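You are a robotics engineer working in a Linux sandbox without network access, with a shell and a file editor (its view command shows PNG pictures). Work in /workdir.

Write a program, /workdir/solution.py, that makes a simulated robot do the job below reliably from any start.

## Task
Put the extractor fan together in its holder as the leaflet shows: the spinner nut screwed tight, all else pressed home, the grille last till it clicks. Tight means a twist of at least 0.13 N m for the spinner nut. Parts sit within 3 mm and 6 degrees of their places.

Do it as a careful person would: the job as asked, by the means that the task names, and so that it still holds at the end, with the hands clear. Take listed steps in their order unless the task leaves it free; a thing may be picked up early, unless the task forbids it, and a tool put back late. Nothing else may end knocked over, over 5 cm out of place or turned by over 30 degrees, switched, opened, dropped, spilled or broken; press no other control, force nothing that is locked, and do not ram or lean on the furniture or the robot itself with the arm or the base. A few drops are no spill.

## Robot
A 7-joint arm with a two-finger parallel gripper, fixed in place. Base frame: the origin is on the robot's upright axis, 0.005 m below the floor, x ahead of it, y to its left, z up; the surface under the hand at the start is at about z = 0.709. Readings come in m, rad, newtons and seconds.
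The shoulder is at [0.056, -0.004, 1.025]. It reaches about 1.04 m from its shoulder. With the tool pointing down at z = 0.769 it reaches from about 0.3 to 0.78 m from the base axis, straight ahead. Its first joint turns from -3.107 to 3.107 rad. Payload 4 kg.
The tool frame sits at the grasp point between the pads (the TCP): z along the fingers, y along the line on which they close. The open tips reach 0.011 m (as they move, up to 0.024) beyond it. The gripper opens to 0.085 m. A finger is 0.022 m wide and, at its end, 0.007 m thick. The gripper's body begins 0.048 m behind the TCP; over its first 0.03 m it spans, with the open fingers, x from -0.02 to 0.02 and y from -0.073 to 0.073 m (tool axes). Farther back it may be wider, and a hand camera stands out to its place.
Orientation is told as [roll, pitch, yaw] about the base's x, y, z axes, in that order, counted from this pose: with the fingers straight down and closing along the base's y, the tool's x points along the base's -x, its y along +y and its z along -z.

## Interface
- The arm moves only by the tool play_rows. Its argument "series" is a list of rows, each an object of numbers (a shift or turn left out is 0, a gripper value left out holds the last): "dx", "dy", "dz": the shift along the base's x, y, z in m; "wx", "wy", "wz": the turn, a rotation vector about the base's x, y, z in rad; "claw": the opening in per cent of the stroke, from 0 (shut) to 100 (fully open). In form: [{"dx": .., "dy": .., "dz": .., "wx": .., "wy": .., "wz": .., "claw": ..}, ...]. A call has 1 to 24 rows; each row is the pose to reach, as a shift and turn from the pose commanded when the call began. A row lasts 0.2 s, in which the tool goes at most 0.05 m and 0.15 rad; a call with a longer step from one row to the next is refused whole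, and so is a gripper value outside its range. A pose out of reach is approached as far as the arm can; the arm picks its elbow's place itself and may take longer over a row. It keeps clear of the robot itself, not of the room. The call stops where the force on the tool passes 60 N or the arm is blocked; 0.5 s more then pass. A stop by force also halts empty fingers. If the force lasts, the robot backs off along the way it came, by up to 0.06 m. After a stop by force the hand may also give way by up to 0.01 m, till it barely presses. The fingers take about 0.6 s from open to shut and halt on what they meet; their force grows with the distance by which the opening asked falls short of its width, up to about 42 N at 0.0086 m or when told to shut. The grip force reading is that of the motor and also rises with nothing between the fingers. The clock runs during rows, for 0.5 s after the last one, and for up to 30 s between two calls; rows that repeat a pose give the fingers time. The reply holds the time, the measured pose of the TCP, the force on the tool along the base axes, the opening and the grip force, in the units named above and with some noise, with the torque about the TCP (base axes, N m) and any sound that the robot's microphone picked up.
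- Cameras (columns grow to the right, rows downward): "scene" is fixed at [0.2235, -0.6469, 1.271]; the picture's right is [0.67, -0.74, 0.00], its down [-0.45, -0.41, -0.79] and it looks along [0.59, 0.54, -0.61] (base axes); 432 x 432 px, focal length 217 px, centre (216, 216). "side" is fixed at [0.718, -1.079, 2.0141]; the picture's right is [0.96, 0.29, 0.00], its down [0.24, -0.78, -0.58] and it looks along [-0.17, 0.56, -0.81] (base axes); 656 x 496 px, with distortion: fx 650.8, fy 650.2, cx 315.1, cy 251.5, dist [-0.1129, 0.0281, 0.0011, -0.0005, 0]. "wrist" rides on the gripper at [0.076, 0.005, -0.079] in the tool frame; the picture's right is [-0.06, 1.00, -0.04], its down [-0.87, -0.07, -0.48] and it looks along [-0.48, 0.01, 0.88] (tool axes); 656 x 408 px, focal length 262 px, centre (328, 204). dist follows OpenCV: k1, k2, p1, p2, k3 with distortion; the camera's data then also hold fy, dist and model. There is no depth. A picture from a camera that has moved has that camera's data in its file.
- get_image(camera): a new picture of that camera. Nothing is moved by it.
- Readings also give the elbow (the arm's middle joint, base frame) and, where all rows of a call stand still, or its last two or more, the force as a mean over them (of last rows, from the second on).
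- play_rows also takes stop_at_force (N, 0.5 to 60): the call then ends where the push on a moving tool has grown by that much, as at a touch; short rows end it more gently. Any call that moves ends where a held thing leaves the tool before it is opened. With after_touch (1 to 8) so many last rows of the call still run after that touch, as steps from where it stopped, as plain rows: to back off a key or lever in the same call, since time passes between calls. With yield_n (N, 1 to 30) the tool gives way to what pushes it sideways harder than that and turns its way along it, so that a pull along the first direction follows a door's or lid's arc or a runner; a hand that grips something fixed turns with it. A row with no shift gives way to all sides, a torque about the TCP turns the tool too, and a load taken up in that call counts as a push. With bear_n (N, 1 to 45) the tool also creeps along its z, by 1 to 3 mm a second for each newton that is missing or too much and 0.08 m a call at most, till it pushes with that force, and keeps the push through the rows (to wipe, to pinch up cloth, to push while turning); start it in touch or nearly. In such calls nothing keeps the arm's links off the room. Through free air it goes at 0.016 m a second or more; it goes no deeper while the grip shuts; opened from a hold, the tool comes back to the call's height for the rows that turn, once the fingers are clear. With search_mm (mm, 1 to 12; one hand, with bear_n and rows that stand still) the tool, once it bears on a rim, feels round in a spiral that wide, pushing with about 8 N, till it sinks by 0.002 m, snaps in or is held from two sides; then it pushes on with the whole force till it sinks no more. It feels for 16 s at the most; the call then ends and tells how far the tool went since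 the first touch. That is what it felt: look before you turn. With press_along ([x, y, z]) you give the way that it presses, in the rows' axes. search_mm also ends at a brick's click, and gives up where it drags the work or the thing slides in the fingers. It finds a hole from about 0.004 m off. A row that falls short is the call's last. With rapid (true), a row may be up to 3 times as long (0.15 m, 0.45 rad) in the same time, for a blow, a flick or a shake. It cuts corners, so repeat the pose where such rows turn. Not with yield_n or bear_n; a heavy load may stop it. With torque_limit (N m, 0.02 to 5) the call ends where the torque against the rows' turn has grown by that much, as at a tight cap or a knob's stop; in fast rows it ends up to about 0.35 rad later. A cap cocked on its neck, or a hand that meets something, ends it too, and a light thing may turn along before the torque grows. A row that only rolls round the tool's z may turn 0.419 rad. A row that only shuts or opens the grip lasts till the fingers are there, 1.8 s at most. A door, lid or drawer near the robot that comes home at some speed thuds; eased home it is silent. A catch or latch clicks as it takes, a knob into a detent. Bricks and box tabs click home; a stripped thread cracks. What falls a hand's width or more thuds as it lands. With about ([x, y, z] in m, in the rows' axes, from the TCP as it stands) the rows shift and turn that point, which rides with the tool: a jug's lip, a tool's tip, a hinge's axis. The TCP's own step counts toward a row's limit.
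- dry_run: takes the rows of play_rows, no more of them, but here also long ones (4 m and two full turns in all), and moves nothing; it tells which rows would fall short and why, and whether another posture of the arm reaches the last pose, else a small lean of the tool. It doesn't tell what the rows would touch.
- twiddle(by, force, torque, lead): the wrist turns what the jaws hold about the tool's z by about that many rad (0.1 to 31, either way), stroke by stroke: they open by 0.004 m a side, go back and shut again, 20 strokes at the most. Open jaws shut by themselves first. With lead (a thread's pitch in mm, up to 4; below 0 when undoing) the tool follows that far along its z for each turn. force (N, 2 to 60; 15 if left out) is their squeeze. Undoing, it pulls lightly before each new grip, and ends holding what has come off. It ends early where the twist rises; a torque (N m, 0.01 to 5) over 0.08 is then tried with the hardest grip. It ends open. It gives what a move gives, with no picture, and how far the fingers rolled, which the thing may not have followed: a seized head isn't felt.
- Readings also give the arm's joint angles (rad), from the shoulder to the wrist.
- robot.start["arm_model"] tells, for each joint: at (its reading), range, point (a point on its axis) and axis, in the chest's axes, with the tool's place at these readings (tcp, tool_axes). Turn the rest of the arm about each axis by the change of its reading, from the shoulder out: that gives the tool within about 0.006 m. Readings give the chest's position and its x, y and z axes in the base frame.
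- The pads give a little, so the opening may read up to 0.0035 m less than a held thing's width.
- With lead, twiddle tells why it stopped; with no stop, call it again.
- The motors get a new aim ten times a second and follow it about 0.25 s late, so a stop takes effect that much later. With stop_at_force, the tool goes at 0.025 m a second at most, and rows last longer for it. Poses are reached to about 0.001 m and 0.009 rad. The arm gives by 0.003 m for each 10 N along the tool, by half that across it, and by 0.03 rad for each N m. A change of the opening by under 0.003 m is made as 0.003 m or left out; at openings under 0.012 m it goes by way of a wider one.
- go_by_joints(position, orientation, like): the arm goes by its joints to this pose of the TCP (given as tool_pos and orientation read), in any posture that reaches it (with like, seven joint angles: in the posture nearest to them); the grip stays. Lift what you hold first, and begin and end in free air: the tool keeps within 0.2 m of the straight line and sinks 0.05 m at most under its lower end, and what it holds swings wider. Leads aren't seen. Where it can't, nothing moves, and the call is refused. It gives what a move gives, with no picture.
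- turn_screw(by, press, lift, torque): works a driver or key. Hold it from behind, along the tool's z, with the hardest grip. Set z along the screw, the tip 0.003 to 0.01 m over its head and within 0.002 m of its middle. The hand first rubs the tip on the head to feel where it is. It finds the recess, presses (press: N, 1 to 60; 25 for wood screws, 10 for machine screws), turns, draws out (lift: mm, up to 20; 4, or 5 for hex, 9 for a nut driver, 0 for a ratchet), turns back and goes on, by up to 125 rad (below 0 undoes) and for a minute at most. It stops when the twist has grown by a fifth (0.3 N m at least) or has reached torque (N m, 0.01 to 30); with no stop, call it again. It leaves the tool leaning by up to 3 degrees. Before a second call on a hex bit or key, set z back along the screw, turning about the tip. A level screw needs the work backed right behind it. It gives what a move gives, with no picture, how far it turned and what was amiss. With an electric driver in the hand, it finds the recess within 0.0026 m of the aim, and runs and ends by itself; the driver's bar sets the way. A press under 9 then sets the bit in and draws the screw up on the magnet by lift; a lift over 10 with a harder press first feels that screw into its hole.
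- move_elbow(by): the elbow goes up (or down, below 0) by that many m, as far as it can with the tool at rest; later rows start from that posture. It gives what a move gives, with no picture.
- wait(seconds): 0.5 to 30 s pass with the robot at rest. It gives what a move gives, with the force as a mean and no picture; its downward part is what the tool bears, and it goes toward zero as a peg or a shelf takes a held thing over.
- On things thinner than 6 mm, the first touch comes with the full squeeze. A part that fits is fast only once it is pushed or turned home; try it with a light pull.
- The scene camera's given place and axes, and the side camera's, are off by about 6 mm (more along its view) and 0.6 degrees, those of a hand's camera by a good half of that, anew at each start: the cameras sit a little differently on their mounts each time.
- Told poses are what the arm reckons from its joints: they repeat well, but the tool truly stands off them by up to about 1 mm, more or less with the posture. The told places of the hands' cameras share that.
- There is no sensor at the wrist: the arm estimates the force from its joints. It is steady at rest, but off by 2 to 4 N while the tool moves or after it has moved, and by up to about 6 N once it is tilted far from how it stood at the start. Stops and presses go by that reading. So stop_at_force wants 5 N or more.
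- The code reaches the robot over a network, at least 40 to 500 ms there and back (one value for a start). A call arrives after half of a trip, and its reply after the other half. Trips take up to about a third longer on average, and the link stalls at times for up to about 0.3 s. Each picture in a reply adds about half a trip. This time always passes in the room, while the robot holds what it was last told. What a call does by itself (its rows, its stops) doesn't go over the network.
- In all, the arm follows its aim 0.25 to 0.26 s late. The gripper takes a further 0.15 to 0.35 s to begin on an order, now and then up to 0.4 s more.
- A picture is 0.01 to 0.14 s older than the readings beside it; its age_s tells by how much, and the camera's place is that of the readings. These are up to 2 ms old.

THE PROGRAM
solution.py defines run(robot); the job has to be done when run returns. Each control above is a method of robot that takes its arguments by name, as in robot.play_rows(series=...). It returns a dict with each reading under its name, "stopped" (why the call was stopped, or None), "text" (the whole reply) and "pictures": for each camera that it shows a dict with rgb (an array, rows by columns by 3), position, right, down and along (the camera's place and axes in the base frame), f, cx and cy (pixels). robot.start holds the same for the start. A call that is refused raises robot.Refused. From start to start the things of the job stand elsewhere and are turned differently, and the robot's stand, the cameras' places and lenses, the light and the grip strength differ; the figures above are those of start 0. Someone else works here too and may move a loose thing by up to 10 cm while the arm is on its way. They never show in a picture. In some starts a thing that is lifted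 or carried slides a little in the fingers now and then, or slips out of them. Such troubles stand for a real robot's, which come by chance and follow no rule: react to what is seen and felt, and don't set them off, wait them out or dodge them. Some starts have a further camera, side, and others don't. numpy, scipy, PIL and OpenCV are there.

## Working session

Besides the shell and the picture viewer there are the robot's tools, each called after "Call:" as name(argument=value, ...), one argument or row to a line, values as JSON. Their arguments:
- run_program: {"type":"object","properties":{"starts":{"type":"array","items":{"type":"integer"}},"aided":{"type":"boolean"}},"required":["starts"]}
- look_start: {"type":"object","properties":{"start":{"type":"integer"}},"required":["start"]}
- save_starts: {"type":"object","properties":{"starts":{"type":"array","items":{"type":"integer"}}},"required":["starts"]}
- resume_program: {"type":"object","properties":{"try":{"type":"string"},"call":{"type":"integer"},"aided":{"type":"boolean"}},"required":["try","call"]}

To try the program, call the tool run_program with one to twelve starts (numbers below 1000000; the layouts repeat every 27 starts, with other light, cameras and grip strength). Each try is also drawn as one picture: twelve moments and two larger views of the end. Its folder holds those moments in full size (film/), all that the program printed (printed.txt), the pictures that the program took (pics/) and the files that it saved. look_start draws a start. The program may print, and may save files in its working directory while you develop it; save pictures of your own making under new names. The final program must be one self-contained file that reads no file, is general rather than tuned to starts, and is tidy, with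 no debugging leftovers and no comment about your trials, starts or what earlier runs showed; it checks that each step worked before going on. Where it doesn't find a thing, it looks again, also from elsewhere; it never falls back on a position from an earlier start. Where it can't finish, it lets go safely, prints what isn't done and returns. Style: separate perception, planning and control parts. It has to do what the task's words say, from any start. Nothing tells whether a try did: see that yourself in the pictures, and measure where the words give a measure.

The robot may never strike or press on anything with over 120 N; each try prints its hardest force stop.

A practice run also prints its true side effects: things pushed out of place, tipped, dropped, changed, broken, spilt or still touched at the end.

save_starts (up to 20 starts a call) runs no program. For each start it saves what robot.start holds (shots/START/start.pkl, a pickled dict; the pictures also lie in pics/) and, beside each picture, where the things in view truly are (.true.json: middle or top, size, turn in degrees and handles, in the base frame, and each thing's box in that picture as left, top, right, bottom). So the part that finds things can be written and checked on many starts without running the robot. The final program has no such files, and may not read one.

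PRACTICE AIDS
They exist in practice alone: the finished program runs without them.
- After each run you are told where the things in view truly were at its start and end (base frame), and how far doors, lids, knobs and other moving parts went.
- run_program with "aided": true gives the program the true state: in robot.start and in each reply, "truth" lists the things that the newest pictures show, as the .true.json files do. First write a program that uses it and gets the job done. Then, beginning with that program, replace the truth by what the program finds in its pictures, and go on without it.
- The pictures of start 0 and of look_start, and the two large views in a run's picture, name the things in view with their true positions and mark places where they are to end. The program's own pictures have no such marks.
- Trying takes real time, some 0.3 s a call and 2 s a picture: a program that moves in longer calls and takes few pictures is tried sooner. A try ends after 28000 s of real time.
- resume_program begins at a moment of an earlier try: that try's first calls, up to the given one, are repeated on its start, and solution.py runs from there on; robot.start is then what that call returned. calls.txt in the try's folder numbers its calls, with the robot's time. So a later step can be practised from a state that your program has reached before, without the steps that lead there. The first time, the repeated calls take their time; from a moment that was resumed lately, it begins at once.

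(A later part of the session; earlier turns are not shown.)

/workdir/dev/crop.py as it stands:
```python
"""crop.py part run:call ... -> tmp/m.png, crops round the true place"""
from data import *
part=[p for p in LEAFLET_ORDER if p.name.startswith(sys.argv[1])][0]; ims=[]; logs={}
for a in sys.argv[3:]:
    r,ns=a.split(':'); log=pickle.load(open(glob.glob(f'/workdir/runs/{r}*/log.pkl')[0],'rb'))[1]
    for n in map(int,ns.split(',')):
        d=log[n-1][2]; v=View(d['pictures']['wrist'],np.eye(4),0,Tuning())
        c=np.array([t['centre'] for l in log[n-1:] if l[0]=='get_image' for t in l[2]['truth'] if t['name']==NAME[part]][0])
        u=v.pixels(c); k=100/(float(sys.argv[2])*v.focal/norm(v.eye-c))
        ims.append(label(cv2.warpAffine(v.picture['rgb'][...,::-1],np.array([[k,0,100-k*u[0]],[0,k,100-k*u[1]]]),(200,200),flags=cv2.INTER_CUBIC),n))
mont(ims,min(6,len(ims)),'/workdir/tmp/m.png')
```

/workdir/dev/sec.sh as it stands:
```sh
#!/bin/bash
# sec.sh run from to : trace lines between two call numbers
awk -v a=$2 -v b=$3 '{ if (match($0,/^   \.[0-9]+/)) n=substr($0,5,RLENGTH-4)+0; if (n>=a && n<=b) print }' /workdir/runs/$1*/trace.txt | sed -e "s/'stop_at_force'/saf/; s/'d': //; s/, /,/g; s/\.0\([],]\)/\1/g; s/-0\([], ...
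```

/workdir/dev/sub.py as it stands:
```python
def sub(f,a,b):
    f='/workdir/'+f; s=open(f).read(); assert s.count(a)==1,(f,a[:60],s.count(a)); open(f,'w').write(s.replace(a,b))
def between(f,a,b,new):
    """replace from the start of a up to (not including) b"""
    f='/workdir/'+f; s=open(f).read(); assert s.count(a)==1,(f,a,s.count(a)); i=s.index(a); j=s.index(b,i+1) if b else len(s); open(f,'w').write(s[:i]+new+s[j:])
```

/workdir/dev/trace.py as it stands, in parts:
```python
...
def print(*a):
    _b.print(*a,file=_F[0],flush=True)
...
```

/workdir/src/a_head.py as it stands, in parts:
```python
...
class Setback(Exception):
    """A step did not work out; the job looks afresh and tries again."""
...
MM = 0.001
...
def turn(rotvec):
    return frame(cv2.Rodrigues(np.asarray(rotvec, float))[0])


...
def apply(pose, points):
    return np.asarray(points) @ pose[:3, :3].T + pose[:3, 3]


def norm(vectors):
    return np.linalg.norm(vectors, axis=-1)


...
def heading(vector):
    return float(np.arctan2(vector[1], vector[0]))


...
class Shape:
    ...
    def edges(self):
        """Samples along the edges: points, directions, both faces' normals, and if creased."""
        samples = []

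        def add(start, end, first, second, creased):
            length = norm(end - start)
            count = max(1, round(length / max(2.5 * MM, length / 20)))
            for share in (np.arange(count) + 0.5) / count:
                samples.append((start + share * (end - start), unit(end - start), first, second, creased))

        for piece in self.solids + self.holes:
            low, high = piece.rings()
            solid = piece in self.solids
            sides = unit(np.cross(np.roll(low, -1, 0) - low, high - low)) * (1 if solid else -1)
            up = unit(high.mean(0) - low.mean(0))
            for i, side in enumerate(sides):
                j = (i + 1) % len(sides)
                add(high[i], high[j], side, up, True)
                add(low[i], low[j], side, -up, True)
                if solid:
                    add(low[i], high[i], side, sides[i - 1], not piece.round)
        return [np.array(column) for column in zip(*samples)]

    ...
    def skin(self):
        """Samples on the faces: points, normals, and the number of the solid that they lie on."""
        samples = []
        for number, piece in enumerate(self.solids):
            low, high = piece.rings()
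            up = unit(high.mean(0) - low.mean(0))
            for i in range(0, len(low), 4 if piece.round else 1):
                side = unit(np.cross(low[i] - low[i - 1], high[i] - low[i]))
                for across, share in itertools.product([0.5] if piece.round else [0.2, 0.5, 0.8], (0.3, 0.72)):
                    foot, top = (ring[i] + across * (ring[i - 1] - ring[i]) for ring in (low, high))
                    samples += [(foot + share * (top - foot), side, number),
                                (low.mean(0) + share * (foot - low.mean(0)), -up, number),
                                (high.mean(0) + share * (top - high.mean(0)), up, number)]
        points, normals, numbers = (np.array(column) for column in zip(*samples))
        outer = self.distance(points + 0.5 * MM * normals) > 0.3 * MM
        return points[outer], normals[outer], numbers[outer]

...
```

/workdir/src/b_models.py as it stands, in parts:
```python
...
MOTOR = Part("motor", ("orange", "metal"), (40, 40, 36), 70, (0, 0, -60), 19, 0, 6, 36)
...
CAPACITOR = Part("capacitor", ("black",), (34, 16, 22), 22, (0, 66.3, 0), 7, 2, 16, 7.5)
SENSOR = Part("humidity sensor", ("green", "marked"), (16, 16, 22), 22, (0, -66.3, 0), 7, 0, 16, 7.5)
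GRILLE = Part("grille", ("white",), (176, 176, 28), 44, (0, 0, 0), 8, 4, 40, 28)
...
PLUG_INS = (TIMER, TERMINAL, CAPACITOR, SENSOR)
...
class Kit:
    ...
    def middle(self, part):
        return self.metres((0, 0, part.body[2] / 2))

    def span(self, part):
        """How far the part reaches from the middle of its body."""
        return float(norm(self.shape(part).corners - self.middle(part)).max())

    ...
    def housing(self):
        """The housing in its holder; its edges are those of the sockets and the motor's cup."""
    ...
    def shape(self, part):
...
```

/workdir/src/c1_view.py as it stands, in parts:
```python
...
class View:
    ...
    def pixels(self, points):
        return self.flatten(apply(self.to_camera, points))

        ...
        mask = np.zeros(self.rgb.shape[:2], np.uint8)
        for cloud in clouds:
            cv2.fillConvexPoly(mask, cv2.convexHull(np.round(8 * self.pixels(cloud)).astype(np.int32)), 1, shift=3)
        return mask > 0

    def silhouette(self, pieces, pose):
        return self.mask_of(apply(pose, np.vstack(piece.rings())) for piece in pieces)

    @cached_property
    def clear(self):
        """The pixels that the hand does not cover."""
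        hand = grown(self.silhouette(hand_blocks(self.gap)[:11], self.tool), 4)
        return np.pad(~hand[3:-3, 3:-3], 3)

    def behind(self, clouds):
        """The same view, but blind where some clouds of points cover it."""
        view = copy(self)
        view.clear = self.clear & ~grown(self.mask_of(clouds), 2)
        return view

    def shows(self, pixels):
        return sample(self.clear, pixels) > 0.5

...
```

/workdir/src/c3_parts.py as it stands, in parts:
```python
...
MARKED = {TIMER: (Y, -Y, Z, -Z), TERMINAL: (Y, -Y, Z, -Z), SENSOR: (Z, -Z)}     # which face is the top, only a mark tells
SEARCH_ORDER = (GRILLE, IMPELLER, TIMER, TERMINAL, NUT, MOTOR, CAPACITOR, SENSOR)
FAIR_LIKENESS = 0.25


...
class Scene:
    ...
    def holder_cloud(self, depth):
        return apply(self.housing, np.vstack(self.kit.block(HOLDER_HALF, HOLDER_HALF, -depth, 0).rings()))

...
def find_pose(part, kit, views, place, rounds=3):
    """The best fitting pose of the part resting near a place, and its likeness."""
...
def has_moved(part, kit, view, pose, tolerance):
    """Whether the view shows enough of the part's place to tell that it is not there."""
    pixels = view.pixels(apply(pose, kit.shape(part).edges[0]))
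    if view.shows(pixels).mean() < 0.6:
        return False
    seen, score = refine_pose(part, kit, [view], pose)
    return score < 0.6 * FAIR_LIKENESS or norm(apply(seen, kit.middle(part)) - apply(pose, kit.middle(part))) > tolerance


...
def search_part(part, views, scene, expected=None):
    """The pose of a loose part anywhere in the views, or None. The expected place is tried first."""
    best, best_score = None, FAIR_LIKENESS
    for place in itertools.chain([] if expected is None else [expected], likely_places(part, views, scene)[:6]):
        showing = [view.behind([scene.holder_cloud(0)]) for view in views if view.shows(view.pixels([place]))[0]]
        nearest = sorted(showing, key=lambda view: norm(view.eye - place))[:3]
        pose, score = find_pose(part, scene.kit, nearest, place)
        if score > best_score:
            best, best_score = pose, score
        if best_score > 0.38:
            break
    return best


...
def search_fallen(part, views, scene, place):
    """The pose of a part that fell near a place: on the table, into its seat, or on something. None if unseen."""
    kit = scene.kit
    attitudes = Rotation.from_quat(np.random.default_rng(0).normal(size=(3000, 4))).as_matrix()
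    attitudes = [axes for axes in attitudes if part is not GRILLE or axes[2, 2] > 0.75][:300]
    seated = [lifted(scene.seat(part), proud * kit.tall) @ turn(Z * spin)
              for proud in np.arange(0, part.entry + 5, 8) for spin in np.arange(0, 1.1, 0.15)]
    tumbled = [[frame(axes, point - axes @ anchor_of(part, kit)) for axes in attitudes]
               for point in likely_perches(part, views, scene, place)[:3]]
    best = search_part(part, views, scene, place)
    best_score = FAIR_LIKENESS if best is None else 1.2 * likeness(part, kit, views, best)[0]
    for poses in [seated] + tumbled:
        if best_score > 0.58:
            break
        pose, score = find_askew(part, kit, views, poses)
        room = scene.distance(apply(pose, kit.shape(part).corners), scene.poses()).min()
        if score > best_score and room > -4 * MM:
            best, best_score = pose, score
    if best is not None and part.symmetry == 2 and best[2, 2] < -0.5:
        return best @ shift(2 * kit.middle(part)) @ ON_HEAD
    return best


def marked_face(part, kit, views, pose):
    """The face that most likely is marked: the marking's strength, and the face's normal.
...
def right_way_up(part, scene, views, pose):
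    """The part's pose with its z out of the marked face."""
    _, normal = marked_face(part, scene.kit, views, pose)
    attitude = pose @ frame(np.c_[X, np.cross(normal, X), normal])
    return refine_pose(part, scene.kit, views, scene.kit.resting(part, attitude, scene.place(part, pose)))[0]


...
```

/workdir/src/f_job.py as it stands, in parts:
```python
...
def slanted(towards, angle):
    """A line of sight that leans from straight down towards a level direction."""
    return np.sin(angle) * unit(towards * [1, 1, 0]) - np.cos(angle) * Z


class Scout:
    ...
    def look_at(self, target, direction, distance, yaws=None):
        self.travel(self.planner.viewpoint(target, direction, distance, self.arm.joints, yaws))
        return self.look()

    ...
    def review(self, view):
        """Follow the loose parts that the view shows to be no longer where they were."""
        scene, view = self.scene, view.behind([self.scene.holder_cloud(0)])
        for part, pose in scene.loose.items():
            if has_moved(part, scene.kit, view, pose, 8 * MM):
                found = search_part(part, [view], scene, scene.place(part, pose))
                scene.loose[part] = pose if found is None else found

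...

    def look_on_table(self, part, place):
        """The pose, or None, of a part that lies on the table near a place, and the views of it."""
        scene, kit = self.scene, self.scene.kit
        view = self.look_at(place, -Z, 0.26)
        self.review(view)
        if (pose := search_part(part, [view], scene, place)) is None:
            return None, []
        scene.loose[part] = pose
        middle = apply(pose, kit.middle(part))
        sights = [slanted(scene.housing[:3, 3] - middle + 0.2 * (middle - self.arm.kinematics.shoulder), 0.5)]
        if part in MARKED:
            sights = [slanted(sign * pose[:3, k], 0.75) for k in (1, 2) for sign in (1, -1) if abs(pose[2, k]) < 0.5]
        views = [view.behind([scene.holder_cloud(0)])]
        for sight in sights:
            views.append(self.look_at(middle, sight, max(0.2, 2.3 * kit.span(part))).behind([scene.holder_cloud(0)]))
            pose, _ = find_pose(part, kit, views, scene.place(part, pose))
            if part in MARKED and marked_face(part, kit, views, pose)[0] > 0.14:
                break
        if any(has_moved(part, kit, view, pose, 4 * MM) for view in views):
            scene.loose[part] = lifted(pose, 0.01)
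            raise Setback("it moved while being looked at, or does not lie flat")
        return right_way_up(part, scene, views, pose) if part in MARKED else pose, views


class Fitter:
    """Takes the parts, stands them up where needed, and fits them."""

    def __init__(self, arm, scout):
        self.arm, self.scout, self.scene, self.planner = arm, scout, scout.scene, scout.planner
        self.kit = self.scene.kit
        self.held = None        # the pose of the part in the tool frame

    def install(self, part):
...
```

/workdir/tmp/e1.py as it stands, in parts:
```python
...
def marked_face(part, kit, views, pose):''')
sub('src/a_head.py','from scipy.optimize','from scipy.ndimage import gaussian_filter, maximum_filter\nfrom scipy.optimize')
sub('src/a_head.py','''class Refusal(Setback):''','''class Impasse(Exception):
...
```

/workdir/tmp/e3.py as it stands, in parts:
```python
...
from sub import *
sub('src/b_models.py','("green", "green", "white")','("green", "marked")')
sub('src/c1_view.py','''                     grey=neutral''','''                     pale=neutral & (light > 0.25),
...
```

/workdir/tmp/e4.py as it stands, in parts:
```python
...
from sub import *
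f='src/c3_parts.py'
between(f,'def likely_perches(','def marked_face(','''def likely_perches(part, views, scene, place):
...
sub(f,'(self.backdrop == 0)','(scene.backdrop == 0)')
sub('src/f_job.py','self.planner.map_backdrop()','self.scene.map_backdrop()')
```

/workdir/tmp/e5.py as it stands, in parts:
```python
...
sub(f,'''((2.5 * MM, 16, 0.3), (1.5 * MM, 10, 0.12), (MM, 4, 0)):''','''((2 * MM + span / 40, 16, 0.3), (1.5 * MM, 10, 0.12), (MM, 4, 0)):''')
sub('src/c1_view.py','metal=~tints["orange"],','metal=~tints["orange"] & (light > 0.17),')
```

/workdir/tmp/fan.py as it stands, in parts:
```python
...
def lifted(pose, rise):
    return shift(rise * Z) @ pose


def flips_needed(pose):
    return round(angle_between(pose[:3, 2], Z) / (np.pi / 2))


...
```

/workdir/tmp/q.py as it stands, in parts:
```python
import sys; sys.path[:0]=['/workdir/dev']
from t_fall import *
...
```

View /workdir/tmp/m.png

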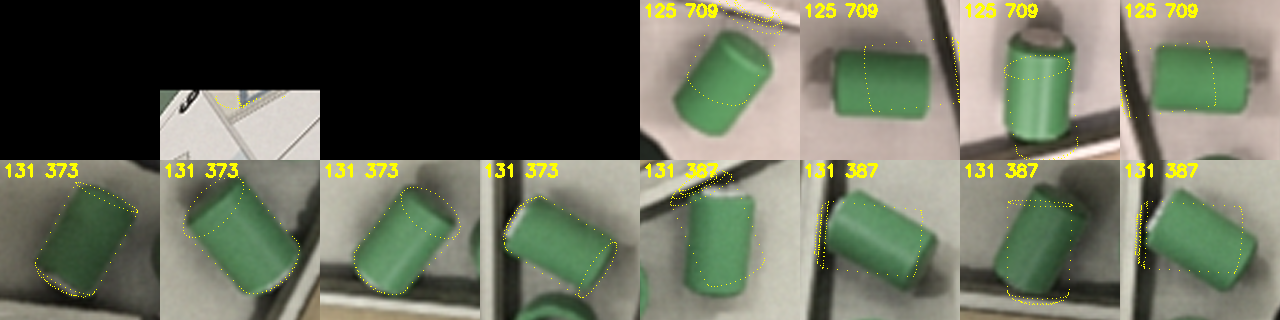

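```bash
cd /workdir && cat dev/t_held2.py; cat > tmp/e6.py <<'EOF'
import sys; sys.path.insert(0,'/workdir/dev')
from sub import *
sub('src/b_models.py','("green", "marked")','("green",)')
f='src/a_head.py'
sub(f,'''                j = (i + 1) % len(sides)
                add(high[i], high[j], side, up, True)
                add(low[i], low[j], side, -up, True)
''','''                for ring, face in ((high, up), (low, -up)):
                    if i % max(1, round(2.5 * MM / norm(ring[1] - ring[0]))) == 0 or not piece.round:
                        add(ring[i], ring[(i + 1) % len(sides)], side, face, True)
''')
sub(f,'''                    samples += [(foot + share * (top - foot), side, number),
                                (low.mean(0) + share * (foot - low.mean(0)), -up, number),
                                (high.mean(0) + share * (top - high.mean(0)), up, number)]
''','''                    samples += [(low.mean(0) + share * (foot - low.mean(0)), -up, number),
                                (high.mean(0) + share * (top - high.mean(0)), up, number)]
                    if norm(top - foot) > 2.5 * MM or not piece.round:
                        samples.append((foot + share * (top - foot), side, number))
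''')
f='src/c1_view.py'
sub(f,'''    @cached_property
    def rgb(self):''','''    def share_shown(self, shape, pose):
        return self.shows(self.pixels(apply(pose, shape.edges[0]))).mean()

    @cached_property
    def rgb(self):''')
f='src/c3_parts.py'
sub(f,'''    pixels = view.pixels(apply(pose, kit.shape(part).edges[0]))
    if view.shows(pixels).mean() < 0.6:''','''    if view.share_shown(kit.shape(part), pose) < 0.6:''')
sub(f,'''        pose, score = find_pose(part, scene.kit, nearest, place)
''','''        pose, score = find_pose(part, scene.kit, nearest, place)
        score *= min(1, 2 * sum(view.share_shown(scene.kit.shape(part), pose) for view in nearest))
''')
sub(f,'''    if best is not None and part.symmetry == 2 and best[2, 2] < -0.5:''','''    if best is not None and part in PLUG_INS and best[2, 2] < -0.5:''')
f='src/f_job.py'
between(f,'''    def look_on_table(''','''class Fitter:''','''    def sights(self, part, pose):
        """Lines of sight along which to make sure how a part lies: at faces that may be marked, then all round."""
        place = pose[:3, 3]
        inwards = heading(self.scene.housing[:3, 3] - place + 0.2 * (place - self.arm.kinematics.shoulder))
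        faces = [pose[:3, :3] @ normal for normal in MARKED.get(part, ())]
        return ([slanted(face, 0.75) for face in faces if abs(face[2]) < 0.5]
                + [slanted(turn(Z * (inwards + aside))[:3, 0], 0.55) for aside in (0, 2.1, -2.1)])

    def look_on_table(self, part, place):
        """The pose, or None, of a part that lies on the table near a place, and the views of it."""
        scene, kit = self.scene, self.scene.kit
        view = self.look_at(place, -Z, 0.26)
        self.review(view)
        if (pose := search_part(part, [view], scene, place)) is None:
            return None, []
        views, tried = [view.behind([scene.holder_cloud(0)])], [Z]
        while sights := [sight for sight in self.sights(part, pose) if norm(tried - sight).min() > 0.5]:
            tried.append(sights[0])
            view = self.look_at(apply(pose, kit.middle(part)), sights[0], max(0.2, 2.3 * kit.span(part)))
            views.append(view.behind([scene.holder_cloud(0)]))
            pose, score = find_pose(part, kit, views, scene.place(part, pose))
            if any(has_moved(part, kit, view, pose, 4 * MM) for view in views) and len(views) > 2:
                scene.loose[part] = lifted(pose, 0.01)
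                raise Setback("it moved while being looked at, or does not lie flat")
            if part in MARKED:
                plain = marked_face(part, kit, views, pose)[0] > 0.14
            else:
                plain = part in (MOTOR, CAPACITOR) or flips_needed(pose) == 0
            if plain and score > GOOD_LIKENESS:
                break
        return right_way_up(part, scene, views, pose) if part in MARKED else pose, views


''')
f='src/c3_parts.py'
sub(f,'FAIR_LIKENESS = 0.25\n','FAIR_LIKENESS, GOOD_LIKENESS = 0.25, 0.38\n')
sub(f,'best_score > 0.38','best_score > GOOD_LIKENESS')
sub(f,'''    for poses in [seated] + tumbled:
        if best_score > 0.58:''','''    for poses in tumbled[:1] + [seated] + tumbled[1:]:
        if best_score > 0.55:''')
EOF
python3 tmp/e6.py; export OMP_NUM_THREADS=1 OPENBLAS_NUM_THREADS=1; (timeout 550 python3 dev/t_fall.py hum,cap 022 > tmp/p1.txt 2>&1 & timeout 550 python3 dev/t_held2.py 017 018 > tmp/p2.txt 2>&1; wait); cat tmp/p1.txt  | sed 's/perch.*->//'; tail -25 tmp/p2.txt | cut -c1-200
```

```text
from ev import *
import collections
rng=np.random.default_rng(0); R=collections.defaultdict(list); ims=[]
for d in runs(*sys.argv[1:]):
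    prev=None
    for e in events(d,'held'):
        if e.n>480 and '116' in e.run and e.part is not SENSOR or 200<e.n<480 and '116' in e.run: continue
        if getattr(e,'on_table',False):
            prev=e.n,track_held(e.part,e.kit,e.view,e.pose,True)[0]
            if e.t: R[e.part.name[:3],'table'].append(e.tool[:3,:3].T@(centre(e.part,e.kit,e.tool@prev[1])-e.t['centre'])*1e3)
            continue
        mount=prev and e.n-prev[0]<9; held=prev[1] if mount else e.pose; prev=None
        if not e.t: continue
        for tag,s in (('still',0),('slid',rng.uniform(1.5,6))):
            down=unit(-e.tool[2,:3]*[1,0,1])
            h,sc=track_held(e.part,e.kit,e.view,shift(-s*MM*down)@held)
            err=e.tool[:3,:3].T@(centre(e.part,e.kit,e.tool@h)-e.t['centre'])*1e3; ang=np.degrees(rotvec_of(h@inverse(held))[1])
            if mount: R[e.part.name[:3],tag].append(err)
            if np.abs(err).max()>2.3 or abs(ang)>2.5:
                print(e.run,e.n,e.part.name,tag,'%.1f'%s,np.round(err,1),'%.1f sup %.2f'%(ang,sc),bool(mount))
                ims.append(label(draw(e.view,e.kit.shape(e.part),e.tool@h,1.3*e.kit.span(e.part),300),f'{e.run[4:]}.{e.n} {tag}'))
for k in sorted(R): print(k,len(R[k]),np.round(np.median(R[k],0),1),np.round(np.std(R[k],0),1))
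if ims: mont(ims[:20],5,'/workdir/tmp/m.png')
022_125 629 cap [-329.  141.  -51.] 0  err 1.1 tilt 0 s0.61 T 2s
022_125 709 hum [-32. -54.   6.] 90  err 1.4 tilt 86 s0.61  6s
022_129 446 cap [210. -20. -56.] 0  err 0.6 tilt 0 s0.65 T 2s
022_129 471 cap [235.  34. -59.] 90  err 0.3 tilt 90 s0.60 T 2s
022_129 577 hum [-50. -67.  11.] 0  err 0.9 tilt 0 s0.65  6s
022_130 581 cap [174. -17. -71.] 90  err 0.6 tilt 90 s0.47 T 3s
022_130 596 cap [174. -17. -71.] 90  err 1.2 tilt 90 s0.30 T 15s
022_130 726 hum [ 131. -102.  -66.] 0  err 0.5 tilt 0 s0.65 T 1s
022_131 373 hum [-33. -67.   9.] 90  err 1.3 tilt 95 s0.56  7s
022_131 387 hum [-34. -69.   9.] 90  err 0.7 tilt 95 s0.59  6s
022_133 353 cap [26.  6. -6.] 145  err 681.0 tilt 90 s0.28 T 17s
022_133 369 cap [26.  6. -6.] 145  err 603.0 tilt 69 s0.28  12s
022_133 417 hum [-123. -215.  -50.] 91  err 0.6 tilt 90 s0.42 T 16s
018_119 117 spinner nut slid 2.7 [-2.6  0.   0.1] -0.1 sup 0.74 True
('cap', 'slid') 12 [-0.4 -0.1  0.8] [0.6 0.4 2. ]
('cap', 'still') 12 [-0.4 -0.1  0.9] [0.4 0.4 0.7]
('cap', 'table') 12 [-0.7  0.   0.2] [0.5 0.5 0.3]
('gri', 'slid') 10 [-0.   0.2 -0.9] [0.6 0.5 0.6]
('gri', 'still') 10 [-0.   0.2 -0.8] [0.6 0.5 0.6]
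('gri', 'table') 10 [ 0.4 -0.1  0.4] [0.8 0.5 0.4]
('hum', 'slid') 12 [-0.3  0.1  0.1] [0.9 0.4 0.5]
('hum', 'still') 12 [-0.3  0.1  0.1] [0.9 0.4 0.5]
('hum', 'table') 12 [-0.7  0.3  0.3] [0.7 0.4 0.4]
('imp', 'slid') 13 [-0.6 -0.2 -0.4] [0.5 0.4 0.9]
('imp', 'still') 13 [-0.6 -0.2 -0.1] [0.5 0.4 0.6]
('imp', 'table') 14 [-0.5  0.   0.4] [0.5 0.4 0.4]
('mot', 'slid') 14 [-0.   0.2  0. ] [0.7 0.5 0.6]
('mot', 'still') 14 [-0.   0.2  0.3] [0.7 0.5 0.6]
('mot', 'table') 14 [0.  0.1 0.5] [0.7 0.5 0.4]
('spi', 'slid') 13 [-1.1 -0.1  0.2] [1.1 0.4 0.7]
('spi', 'still') 13 [-1.1 -0.1  0.2] [1.1 0.4 0.7]
('spi', 'table') 13 [-0.9  0.   0.5] [0.9 0.4 0.3]
('ter', 'slid') 12 [-0.6  0.  -0.1] [0.6 0.5 1. ]
('ter', 'still') 12 [-0.6  0.  -0. ] [0.6 0.5 0.7]
('ter', 'table') 12 [-0.4  0.   0.2] [0.6 0.4 0.3]
('tim', 'slid') 14 [-0.3  0.1 -0.3] [0.7 0.4 1.1]
('tim', 'still') 14 [-0.3  0.1  0.7] [0.7 0.4 1. ]
('tim', 'table') 16 [-0.3  0.   0.3] [0.6 0.4 0.4]
```

```bash
cd /workdir; cat > tmp/q.py <<'EOF'
import pickle,glob,numpy as np
np.set_printoptions(precision=2,suppress=True,linewidth=200)
for d in sorted(glob.glob('/workdir/runs/022*')):
    st,log=pickle.load(open(d+'/log.pkl','rb')); q=None
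    for i,(n,k,r) in enumerate(log):
        if isinstance(r,str): print(d[-3:],i+1,np.array(q),np.array(k['like']),np.array(k['position']),np.array(k['orientation']))
        elif 'joint angles' in r: q=r['joint angles']
EOF
python3 tmp/q.py; python3 dev/crop.py cap 0.05 022_start130:$(dev/sec.sh 022_start130 581 602 | grep pic | cut -d' ' -f1 | tr -d '.' | paste -sd,)
```

```text
125 383 [-0.95  0.81  0.01  1.84 -1.01  0.55 -1.02] [-1.21  1.25  0.    1.29 -0.95  1.41  2.59] [ 0.46 -0.34  0.76] [ 0.    1.09 -2.33]
125 741 [-0.33  0.74  0.    2.25 -0.44  0.72  0.23] [0.05 0.94 0.01 2.28 0.29 0.84 1.06] [ 0.14 -0.06  0.77] [-0.85 -0.39 -1.57]
125 742 [-0.33  0.74  0.    2.25 -0.44  0.72  0.23] [-0.14  0.84  0.01  2.27 -0.07  0.78  0.65] [ 0.18 -0.    0.76] [-0.5  -0.57 -2.57]
125 744 [-0.24  0.79 -0.01  2.26 -0.24  0.74  0.42] [-0.14  0.84  0.01  2.27 -0.07  0.78  0.65] [ 0.18 -0.    0.76] [-0.5  -0.57 -2.57]
125 746 [-0.2   0.81 -0.01  2.27 -0.15  0.76  0.52] [-0.14  0.84  0.01  2.27 -0.07  0.78  0.65] [ 0.18 -0.    0.76] [-0.5  -0.57 -2.57]
127 326 [-1.01  0.74  0.    1.87 -0.82  0.69 -0.9 ] [-1.22  1.22  0.    1.23 -0.74  1.58  2.64] [ 0.4  -0.32  0.78] [-0.    1.09 -2.07]
129 63 [-1.35  1.22  0.04  1.89 -1.03 -1.05  0.  ] [-1.79  0.75  0.    1.74  0.04  0.35 -0.07] [-0.07 -0.55  0.79] [0.   0.3  1.31]
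130 492 [-1.18  0.31  0.06  2.13 -0.93  0.6  -1.24] [-1.54  1.14 -0.02  0.93 -0.64  1.97  2.55] [ 0.25 -0.44  0.91] [ 0.12  1.09 -2.08]
```

View /workdir/tmp/m.png

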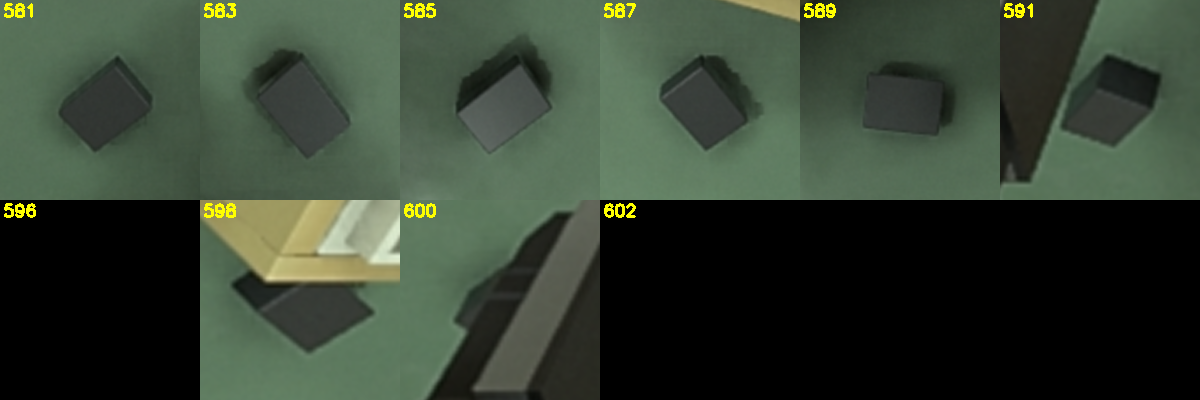

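```bash
cd /workdir && ls && wc -l src/*.py && cat src/a_head.py src/b_models.py
```

```text
dev
pics
runs
shots
solution.py
src
start0
tmp
  217 src/a_head.py
  247 src/b_models.py
  202 src/c1_view.py
  104 src/c2_housing.py
  330 src/c3_parts.py
  241 src/d_planning.py
  144 src/e_control.py
  428 src/f_job.py
 1913 total
"""Assemble the extractor fan in its holder, in the order of the leaflet.

Sections: geometry, models, perception, planning, control, and the job itself.
Poses are 4 x 4 matrices in the base frame; lengths are metres unless marked as mm.
"""
import itertools
import re
from contextlib import suppress
from copy import copy
from dataclasses import dataclass, field
from functools import cached_property, lru_cache

import cv2
import numpy as np
from scipy.ndimage import gaussian_filter, maximum_filter
from scipy.optimize import least_squares
from scipy.spatial.transform import Rotation


class Setback(Exception):
    """A step did not work out; the job looks afresh and tries again."""


class Impasse(Exception):
    """The job cannot go on."""


class Refusal(Setback):
    """The robot would not carry out a call."""


# ======================================================================================
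# Geometry
# ======================================================================================

MM = 0.001
X, Y, Z = np.eye(3)
TOOL_DOWN = np.diag([-1.0, 1.0, -1.0, 1.0])


def frame(axes=None, origin=(0, 0, 0)):
    pose = np.eye(4)
    if axes is not None:
        pose[:3, :3] = axes
    pose[:3, 3] = origin
    return pose


def shift(vector):
    return frame(origin=vector)


def turn(rotvec):
    return frame(cv2.Rodrigues(np.asarray(rotvec, float))[0])


def rotvec_of(pose):
    return Rotation.from_matrix(pose[:3, :3]).as_rotvec()


def inverse(pose):
    return np.linalg.inv(pose)


def apply(pose, points):
    return np.asarray(points) @ pose[:3, :3].T + pose[:3, 3]


def norm(vectors):
    return np.linalg.norm(vectors, axis=-1)


def unit(vectors):
    return vectors / np.maximum(norm(vectors), 1e-12)[..., None]


def wrap(angle, period=2 * np.pi):
    return (angle + period / 2) % period - period / 2


def heading(vector):
    return float(np.arctan2(vector[1], vector[0]))


def angle_between(a, b):
    return float(np.arccos(np.clip(a @ b, -1, 1)))


def turned(pose, rotvec, pivot=None):
    """The pose turned about a base-frame axis through the pivot (its own origin by default)."""
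    pivot = pose[:3, 3] if pivot is None else pivot
    return shift(pivot) @ turn(rotvec) @ shift(-pivot) @ pose


def apart(a, b):
    """Distance and angle between two poses."""
    return float(norm(a[:3, 3] - b[:3, 3])), float(norm(rotvec_of(a @ inverse(b))))


class Block:
    """A box, given by its half sizes and its pose."""

    def __init__(self, half, pose):
        self.half, self.pose, self.round = np.asarray(half, float), pose, False

    def distance(self, points):
        excess = np.abs((points - self.pose[:3, 3]) @ self.pose[:3, :3]) - self.half
        return norm(np.maximum(excess, 0)) + np.minimum(excess.max(-1), 0)

    def rings(self):
        corners = np.array([[1, 1, 1], [-1, 1, 1], [-1, -1, 1], [1, -1, 1]]) * self.half
        return apply(self.pose, corners * [1, 1, -1]), apply(self.pose, corners)


class Drum:
    """An upright cylinder or blunt cone."""

    def __init__(self, radii, levels, at):
        self.radii, self.levels, self.at, self.round = radii, levels, np.asarray(at, float), True

    def distance(self, points):
        z = points[..., 2]
        out = norm(points[..., :2] - self.at) - np.interp(z, self.levels, self.radii)
        over = np.maximum(self.levels[0] - z, z - self.levels[1])
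        return np.hypot(np.maximum(out, 0), np.maximum(over, 0)) + np.minimum(np.maximum(out, over), 0)

    def rings(self):
        angles = np.linspace(0, 2 * np.pi, 40, endpoint=False)
        circle = np.c_[np.cos(angles), np.sin(angles), 0 * angles]
        return [circle * r + [*self.at, z] for r, z in zip(self.radii, self.levels)]


class Shape:
    """Solids less holes. The bulk is further shapes that take up room, but show no edges to go by."""

    def __init__(self, solids, holes=(), bulk=()):
        self.solids, self.holes, self.bulk = list(solids), list(holes), list(bulk)

    def distance(self, points):
        """Signed distance of the points from the surface."""
        distance = np.min([piece.distance(points) for piece in self.solids], axis=0)
        for hole in self.holes:
            distance = np.maximum(distance, -hole.distance(points))
        return np.min([distance] + [shape.distance(points) for shape in self.bulk], axis=0)

    @cached_property
    def corners(self):
        rings = [ring for piece in self.solids for ring in piece.rings()]
        return np.vstack(rings + [shape.corners for shape in self.bulk])

    @cached_property
    def radius(self):
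        return float(norm(self.corners).max())

    @cached_property
    def edges(self):
        """Samples along the edges: points, directions, both faces' normals, and if creased."""
        samples = []

        def add(start, end, first, second, creased):
            length = norm(end - start)
            count = max(1, round(length / max(2.5 * MM, length / 20)))
            for share in (np.arange(count) + 0.5) / count:
                samples.append((start + share * (end - start), unit(end - start), first, second, creased))

        for piece in self.solids + self.holes:
            low, high = piece.rings()
            solid = piece in self.solids
            sides = unit(np.cross(np.roll(low, -1, 0) - low, high - low)) * (1 if solid else -1)
            up = unit(high.mean(0) - low.mean(0))
            for i, side in enumerate(sides):
                for ring, face in ((high, up), (low, -up)):
                    if i % max(1, round(2.5 * MM / norm(ring[1] - ring[0]))) == 0 or not piece.round:
                        add(ring[i], ring[(i + 1) % len(sides)], side, face, True)
                if solid:
                    add(low[i], high[i], side, sides[i - 1], not piece.round)
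        return [np.array(column) for column in zip(*samples)]

    @cached_property
    def skin(self):
        """Samples on the faces: points, normals, and the number of the solid that they lie on."""
        samples = []
        for number, piece in enumerate(self.solids):
            low, high = piece.rings()
            up = unit(high.mean(0) - low.mean(0))
            for i in range(0, len(low), 4 if piece.round else 1):
                side = unit(np.cross(low[i] - low[i - 1], high[i] - low[i]))
                for across, share in itertools.product([0.5] if piece.round else [0.2, 0.5, 0.8], (0.3, 0.72)):
                    foot, top = (ring[i] + across * (ring[i - 1] - ring[i]) for ring in (low, high))
                    samples += [(low.mean(0) + share * (foot - low.mean(0)), -up, number),
                                (high.mean(0) + share * (top - high.mean(0)), up, number)]
                    if norm(top - foot) > 2.5 * MM or not piece.round:
                        samples.append((foot + share * (top - foot), side, number))
        points, normals, numbers = (np.array(column) for column in zip(*samples))
        outer = self.distance(points + 0.5 * MM * normals) > 0.3 * MM
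        return points[outer], normals[outer], numbers[outer]

    def hides(self, points, eye, depth):
        """Whether the shape blocks the first stretch of the way from each point to the eye."""
        steps = np.geomspace(1.2 * MM, depth, 18)
        probes = points[:, None] + unit(eye - points)[:, None] * steps[:, None]
        return (self.distance(probes) < -0.2 * MM).any(1)

    def visible_edges(self, eye):
        points, along, first, second, creased = self.edges
        one, other = ((eye - points) * first).sum(1) > 0, ((eye - points) * second).sum(1) > 0
        seen = np.flatnonzero((one != other) | (one & creased))
        seen = seen[~self.hides(points[seen], eye, self.radius)]
        return points[seen], along[seen]

    def visible_skin(self, eye):
        points, normals, numbers = self.skin
        seen = np.flatnonzero((unit(eye - points) * normals).sum(1) > 0.3)
        seen = seen[~self.hides(points[seen], eye, self.radius)]
        return points[seen], numbers[seen]


# ======================================================================================
# Models: the kit, the hand and the arm
# ======================================================================================

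@dataclass(frozen=True)
class Part:
    """A part in mm of the kit's drawing. Its origin is the middle of its foot, z up as fitted."""
    name: str
    colours: tuple          # of its solids, the one that it is found by first
    body: tuple             # length, width and height of its main body
    height: float
    seat: tuple             # where its origin ends, from the middle of the housing's plate
    entry: float            # how far it sinks from the mouth of its seat
    symmetry: int           # in how many turns about z it fits; 0 for any
    hold_width: float       # what the fingers close on for fitting it ...
    hold_above: float       # ... and the height on it that their tips stay above


MOTOR = Part("motor", ("orange", "metal"), (40, 40, 36), 70, (0, 0, -60), 19, 0, 6, 36)
IMPELLER = Part("impeller", ("grey",), (30, 30, 25), 25, (0, 0, -23), 33, 0, 30, 11)
NUT = Part("spinner nut", ("red",), (25.5, 25.5, 18), 18, (0, 0, 2), 8.5, 0, 25.5, 1)
TIMER = Part("timer module", ("blue",), (54, 16, 22), 22, (66.3, 0, 0), 7, 2, 16, 7.5)
TERMINAL = Part("terminal block", ("orange",), (40, 16, 19.5), 20, (-66.3, 0, 0), 7, 2, 16, 7.5)
CAPACITOR = Part("capacitor", ("black",), (34, 16, 22), 22, (0, 66.3, 0), 7, 2, 16, 7.5)
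SENSOR = Part("humidity sensor", ("green",), (16, 16, 22), 22, (0, -66.3, 0), 7, 0, 16, 7.5)
GRILLE = Part("grille", ("white",), (176, 176, 28), 44, (0, 0, 0), 8, 4, 40, 28)
LEAFLET_ORDER = (MOTOR, IMPELLER, NUT, TIMER, TERMINAL, CAPACITOR, SENSOR, GRILLE)
PLUG_INS = (TIMER, TERMINAL, CAPACITOR, SENSOR)
PLATE_HEIGHT = 65.2         # of the housing's plate over the table
HOLDER_HALF = 98
DUCT_RADIUS = 46.3
THREAD_PITCH = 1.25


def levelled(part, pose):
    """The pose, turned the least to an attitude in which the part can rest."""
    up = pose[2, :3]
    ups = [Z] if part in (MOTOR, GRILLE) else [Z, -Z]
    if part not in (IMPELLER, GRILLE):
        ups += [X, -X, Y, -Y] if part.symmetry else [turn(Z * heading(up))[:3, 0]]
    nearest = pose[:3, :3] @ max(ups, key=up.dot)
    return turned(pose, unit(np.cross(nearest, Z)) * angle_between(nearest, Z))


@dataclass(frozen=True)
class Kit:
    """The kit's shapes at a scale: metres per mm of the drawing, across and upwards."""
    wide: float = MM
    tall: float = MM

    def metres(self, points):
        return np.asarray(points, float) * (self.wide, self.wide, self.tall)

    def block(self, half_x, half_y, low, high, at=(0, 0)):
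        return Block(self.metres((half_x, half_y, (high - low) / 2)),
                     shift(self.metres((*at, (low + high) / 2))))

    def drum(self, radius, low, high, at=(0, 0), top_radius=None):
        radii = (radius * self.wide, (top_radius or radius) * self.wide)
        return Drum(radii, (low * self.tall, high * self.tall), np.multiply(at, self.wide))

    def seat(self, part):
        """The part's pose in the housing when it is home."""
        crosswise = part in (TIMER, TERMINAL)
        return shift(self.metres(part.seat)) @ turn(Z * np.pi / 2 * crosswise)

    def middle(self, part):
        return self.metres((0, 0, part.body[2] / 2))

    def span(self, part):
        """How far the part reaches from the middle of its body."""
        return float(norm(self.shape(part).corners - self.middle(part)).max())

    def resting(self, part, attitude, place):
        """The part's pose with that attitude, its middle over the place and its lowest point on it."""
        attitude = frame(attitude[:3, :3])
        lowest = apply(attitude, self.shape(part).corners)[:, 2].min()
        return shift(place - [*apply(attitude, self.middle(part))[:2], lowest]) @ attitude

    def socket(self, part, grow):
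        half = np.array(part.body[:2]) / 2 + grow
        if part is SENSOR:
            return self.drum(half[0], 0, part.entry, part.seat[:2])
        return self.block(*(half if part is CAPACITOR else half[::-1]), 0, part.entry, part.seat[:2])

    @cached_property
    def housing(self):
        """The housing in its holder; its edges are those of the sockets and the motor's cup."""
        solids = [self.socket(part, 3.4) for part in PLUG_INS] + [self.drum(23.4, -60, -41)]
        holes = [self.socket(part, 0.5) for part in PLUG_INS] + [self.drum(20.4, -60, -41)]
        rim = Shape([self.block(85.3, 85.3, 0, 7.7)], [self.block(82.5, 82.5, -9, 20)])
        holder = Shape([self.block(HOLDER_HALF, HOLDER_HALF, -PLATE_HEIGHT, 0)],
                       [self.drum(DUCT_RADIUS, -2 * PLATE_HEIGHT, PLATE_HEIGHT)])
        return Shape(solids, holes, bulk=[rim, holder])

    @lru_cache(maxsize=None)
    def shape(self, part):
        length, width, height = part.body
        if part is MOTOR:
            return Shape([self.drum(20, 11, 25), self.drum(20, 0, 11), self.drum(20, 25, 36), self.drum(3, 36, 70)])
        if part is IMPELLER:
            slope = self.metres((0, 7.9, 4.5))
            blade = shift(self.metres((29, 0, 6))) @ turn(X * np.arctan2(slope[2], slope[1]))
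            blades = [Block((14 * self.wide, norm(slope), 0.7 * MM), turn(Z * k * np.pi / 3) @ blade)
                      for k in range(6)]
            return Shape([self.drum(15, 0, 24.5)] + blades, [self.drum(3.4, 0, 24.5)])
        if part is NUT:
            return Shape([self.drum(12.6, 0, 12), self.drum(12.4, 12, 18, top_radius=7)], [self.drum(3.2, 0, 12)])
        if part is SENSOR:
            return Shape([self.drum(7.9, 0, 20), self.drum(7.9, 20, 21.2, top_radius=6.8), self.drum(4.7, 21.2, 22)])
        if part is GRILLE:
            return Shape([self.block(88, 88, 0, 28)], bulk=[Shape([self.drum(20, 28, 44)])])
        return Shape([self.block(length / 2, width / 2, 0, height)])


FULL_GAP = 0.0852
PAD_HALF_WIDTH = 0.011
PAD_GIVE = 0.4 * MM
JOINT_STIFFNESS = np.array([850, 850, 850, 850, 350, 350, 350])     # N m per radian
TOOL_GIVE = np.array([0.15, 0.15, 0.3]) * MM                        # per newton, pointing down


def tool_axes(yaw, pitch=0.0):
    """The tool pointing down, then pitched about its closing axis; the camera is opposite the yaw."""
    return turn(Z * yaw) @ turn(Y * pitch) @ TOOL_DOWN


def tip_reach(gap):
    """How far the fingertips stand beyond the TCP: they swing on links."""
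    return float(np.sqrt(0.0575 ** 2 - (gap / 2 - 0.0057) ** 2)) - 0.033


def hand_blocks(gap):
    """Boxes round fingers, body, cameras and wrist in the tool frame; the pads come first."""
    tip, side = tip_reach(gap), gap / 2

    def link(start, end, half_width, half_thickness):
        start, end = np.array([0, *start]), np.array([0, *end])
        along = unit(end - start)
        return Block((half_width, half_thickness, norm(end - start) / 2 + half_thickness),
                     frame(np.c_[X, np.cross(along, X), along], (start + end) / 2))

    pivot, knuckle = (side + 0.0075, tip - 0.0445), (side + 0.0255, tip - 0.051)
    swing = np.arctan2(pivot[1] + 0.0775, pivot[0] - 0.0132) - 0.99
    crank = (0.0306 + 0.0317 * np.cos(swing), -0.0835 + 0.0317 * np.sin(swing))
    finger = [link((side + 0.0037, tip - 0.0037), (side + 0.0037, tip - 0.034), PAD_HALF_WIDTH, 0.0037),
              link((side + 0.008, tip - 0.018), (side + 0.013, tip - 0.042), 0.008, 0.005),
              link(pivot, knuckle, 0.0135, 0.0065), link((0.0132, -0.0775), pivot, 0.0195, 0.0065),
              link(knuckle, crank, 0.0135, 0.0065)]
    blocks = [Block(piece.half, half_turn @ piece.pose)
              for piece in finger for half_turn in (np.eye(4), turn(Z * np.pi))]
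    body = [((0.030, 0.040, 0.014), (0, 0, -0.079)), ((0.038, 0.038, 0.028), (0, 0, -0.120)),
            ((0.018, 0.019, 0.018), (0.086, 0, -0.092)), ((0.030, 0.046, 0.016), (0.050, 0, -0.160)),
            ((0.011, 0.020, 0.019), (-0.047, 0, -0.121)), ((0.044, 0.044, 0.105), (0, 0, -0.250))]
    return blocks + [Block(half, shift(centre)) for half, centre in body]


@lru_cache(maxsize=None)
def hand_points(gap_mm):
    """Points on the hand's surface, and the room to leave round each of them."""
    points, room = [], []
    for index, block in enumerate(hand_blocks(gap_mm * MM)):
        spacing, margin = (0.006, 0.001) if index < 4 else (0.012, 0.003) if index < 10 else (0.02, 0.006)
        axes = [np.linspace(-1, 1, int(np.ceil(2 * half / spacing)) + 1) for half in block.half]
        grid = np.array(list(itertools.product(*axes)))
        grid = grid[np.abs(grid).max(1) == 1]
        points.append(apply(block.pose, grid * block.half))
        room.append(np.full(len(grid), margin))
    return np.vstack(points), np.concatenate(room)


class Kinematics:
    """The arm with its elbow straight up: tells which tool poses it takes comfortably."""

    def __init__(self, start):
        model = start["arm_model"]
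        joints = np.array(model["point"]) + start["chest position"]
        self.shoulder = np.array([*joints[0, :2], joints[1, 2]])
        self.upper, self.fore = norm(joints[3] - self.shoulder), norm(joints[5] - joints[3])
        self.hand = norm(np.add(model["tcp"], start["chest position"]) - joints[5])
        self.limits = np.array(model["range"])[:, 1]
        self.chain = list(zip(joints, np.array(model["axis"]), model["at"]))
        self.first_tool = frame(np.transpose(model["tool_axes"]), np.add(model["tcp"], start["chest position"]))

    def tool_at(self, angles):
        tool = self.first_tool
        for (point, axis, first), angle in zip(self.chain[::-1], angles[::-1]):
            tool = turned(tool, axis * (angle - first), point)
        return tool

    def azimuth(self, point):
        return heading(point[:2] - self.shoulder[:2])

    def wrist(self, tool):
        return tool[:3, 3] - self.hand * tool[:3, 2] - self.shoulder

    def slack(self, tool):
        """How much farther the arm could stretch."""
        return self.upper + self.fore - 0.006 - norm(self.wrist(tool))

    def posture(self, tool):
        """Joint angles for the pose, or None if it is out of reach or near a joint's limit."""
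        wrist = self.wrist(tool)
        span = norm(wrist)
        if self.slack(tool) < 0 or span < 0.28 or norm(wrist[:2]) < 0.2:
            return None
        bend = np.arccos((span ** 2 - self.upper ** 2 - self.fore ** 2) / (2 * self.upper * self.fore))
        lean = np.arccos(wrist[2] / span) - np.arcsin(self.fore * np.sin(bend) / span)
        rest = inverse(turn(Z * heading(wrist)) @ turn(Y * (lean + bend))) @ tool
        roll = np.arctan2(rest[1, 2], rest[0, 2])
        pitch = np.arccos(np.clip(rest[2, 2], -1, 1))
        spin = np.arctan2(rest[2, 1], -rest[2, 0]) + np.pi
        if abs(roll) > 1.9:
            roll, pitch, spin = wrap(roll + np.pi), -pitch, spin + np.pi
        angles = np.array([heading(wrist), lean, 0, bend, -roll, pitch, wrap(-spin)])
        return angles if abs(pitch) > 0.2 and (np.abs(angles) < self.limits - (0, 0, 0, 0, 0.2, 0.06, 0.35)).all() else None

    def jacobian(self, angles):
        """For each joint, the TCP's shift and turn per radian."""
        here = self.tool_at(angles)
        nudged = (self.tool_at(angles + step) for step in 1e-4 * np.eye(7))
        return np.array([[*(pose - here)[:3, 3], *rotvec_of(pose @ inverse(here))] for pose in nudged]) / 1e-4

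    def give(self, angles, force):
        """The shift and turn by which the springy arm lets a force push the TCP off its aim."""
        jacobian = self.jacobian(angles)
        bent = (jacobian[:, :3] @ force / JOINT_STIFFNESS) @ jacobian
        return bent[:3] + TOOL_GIVE * force, bent[3:]

    def raised(self, angles, rise):
        """Joint angles near the given ones with the TCP higher by the rise."""
        goal = self.tool_at(angles)[:3, 3] + rise * Z
        for _ in range(3):
            slopes, lack = self.jacobian(angles)[:, :3], goal - self.tool_at(angles)[:3, 3]
            angles = angles + slopes @ np.linalg.solve(slopes.T @ slopes + 1e-3 * np.eye(3), lack)
        return angles

    def route(self, start, goal, depth=3):
        """Postures to go by, so that the tool neither dips nor swings wide between them."""
        path = np.array([self.tool_at(angles)[:3, 3] for angles in np.linspace(start, goal, 9)])
        stray = path - np.linspace(path[0], path[-1], 9)
        if depth == 0 or (path[:, 2].min() > path[[0, -1], 2].min() - 0.015 and norm(stray).max() < 0.13):
            return [goal]
        middle = self.raised((start + goal) / 2, max(0.0, -stray[4, 2]))
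        return self.route(start, middle, depth - 1) + self.route(middle, goal, depth - 1)
```

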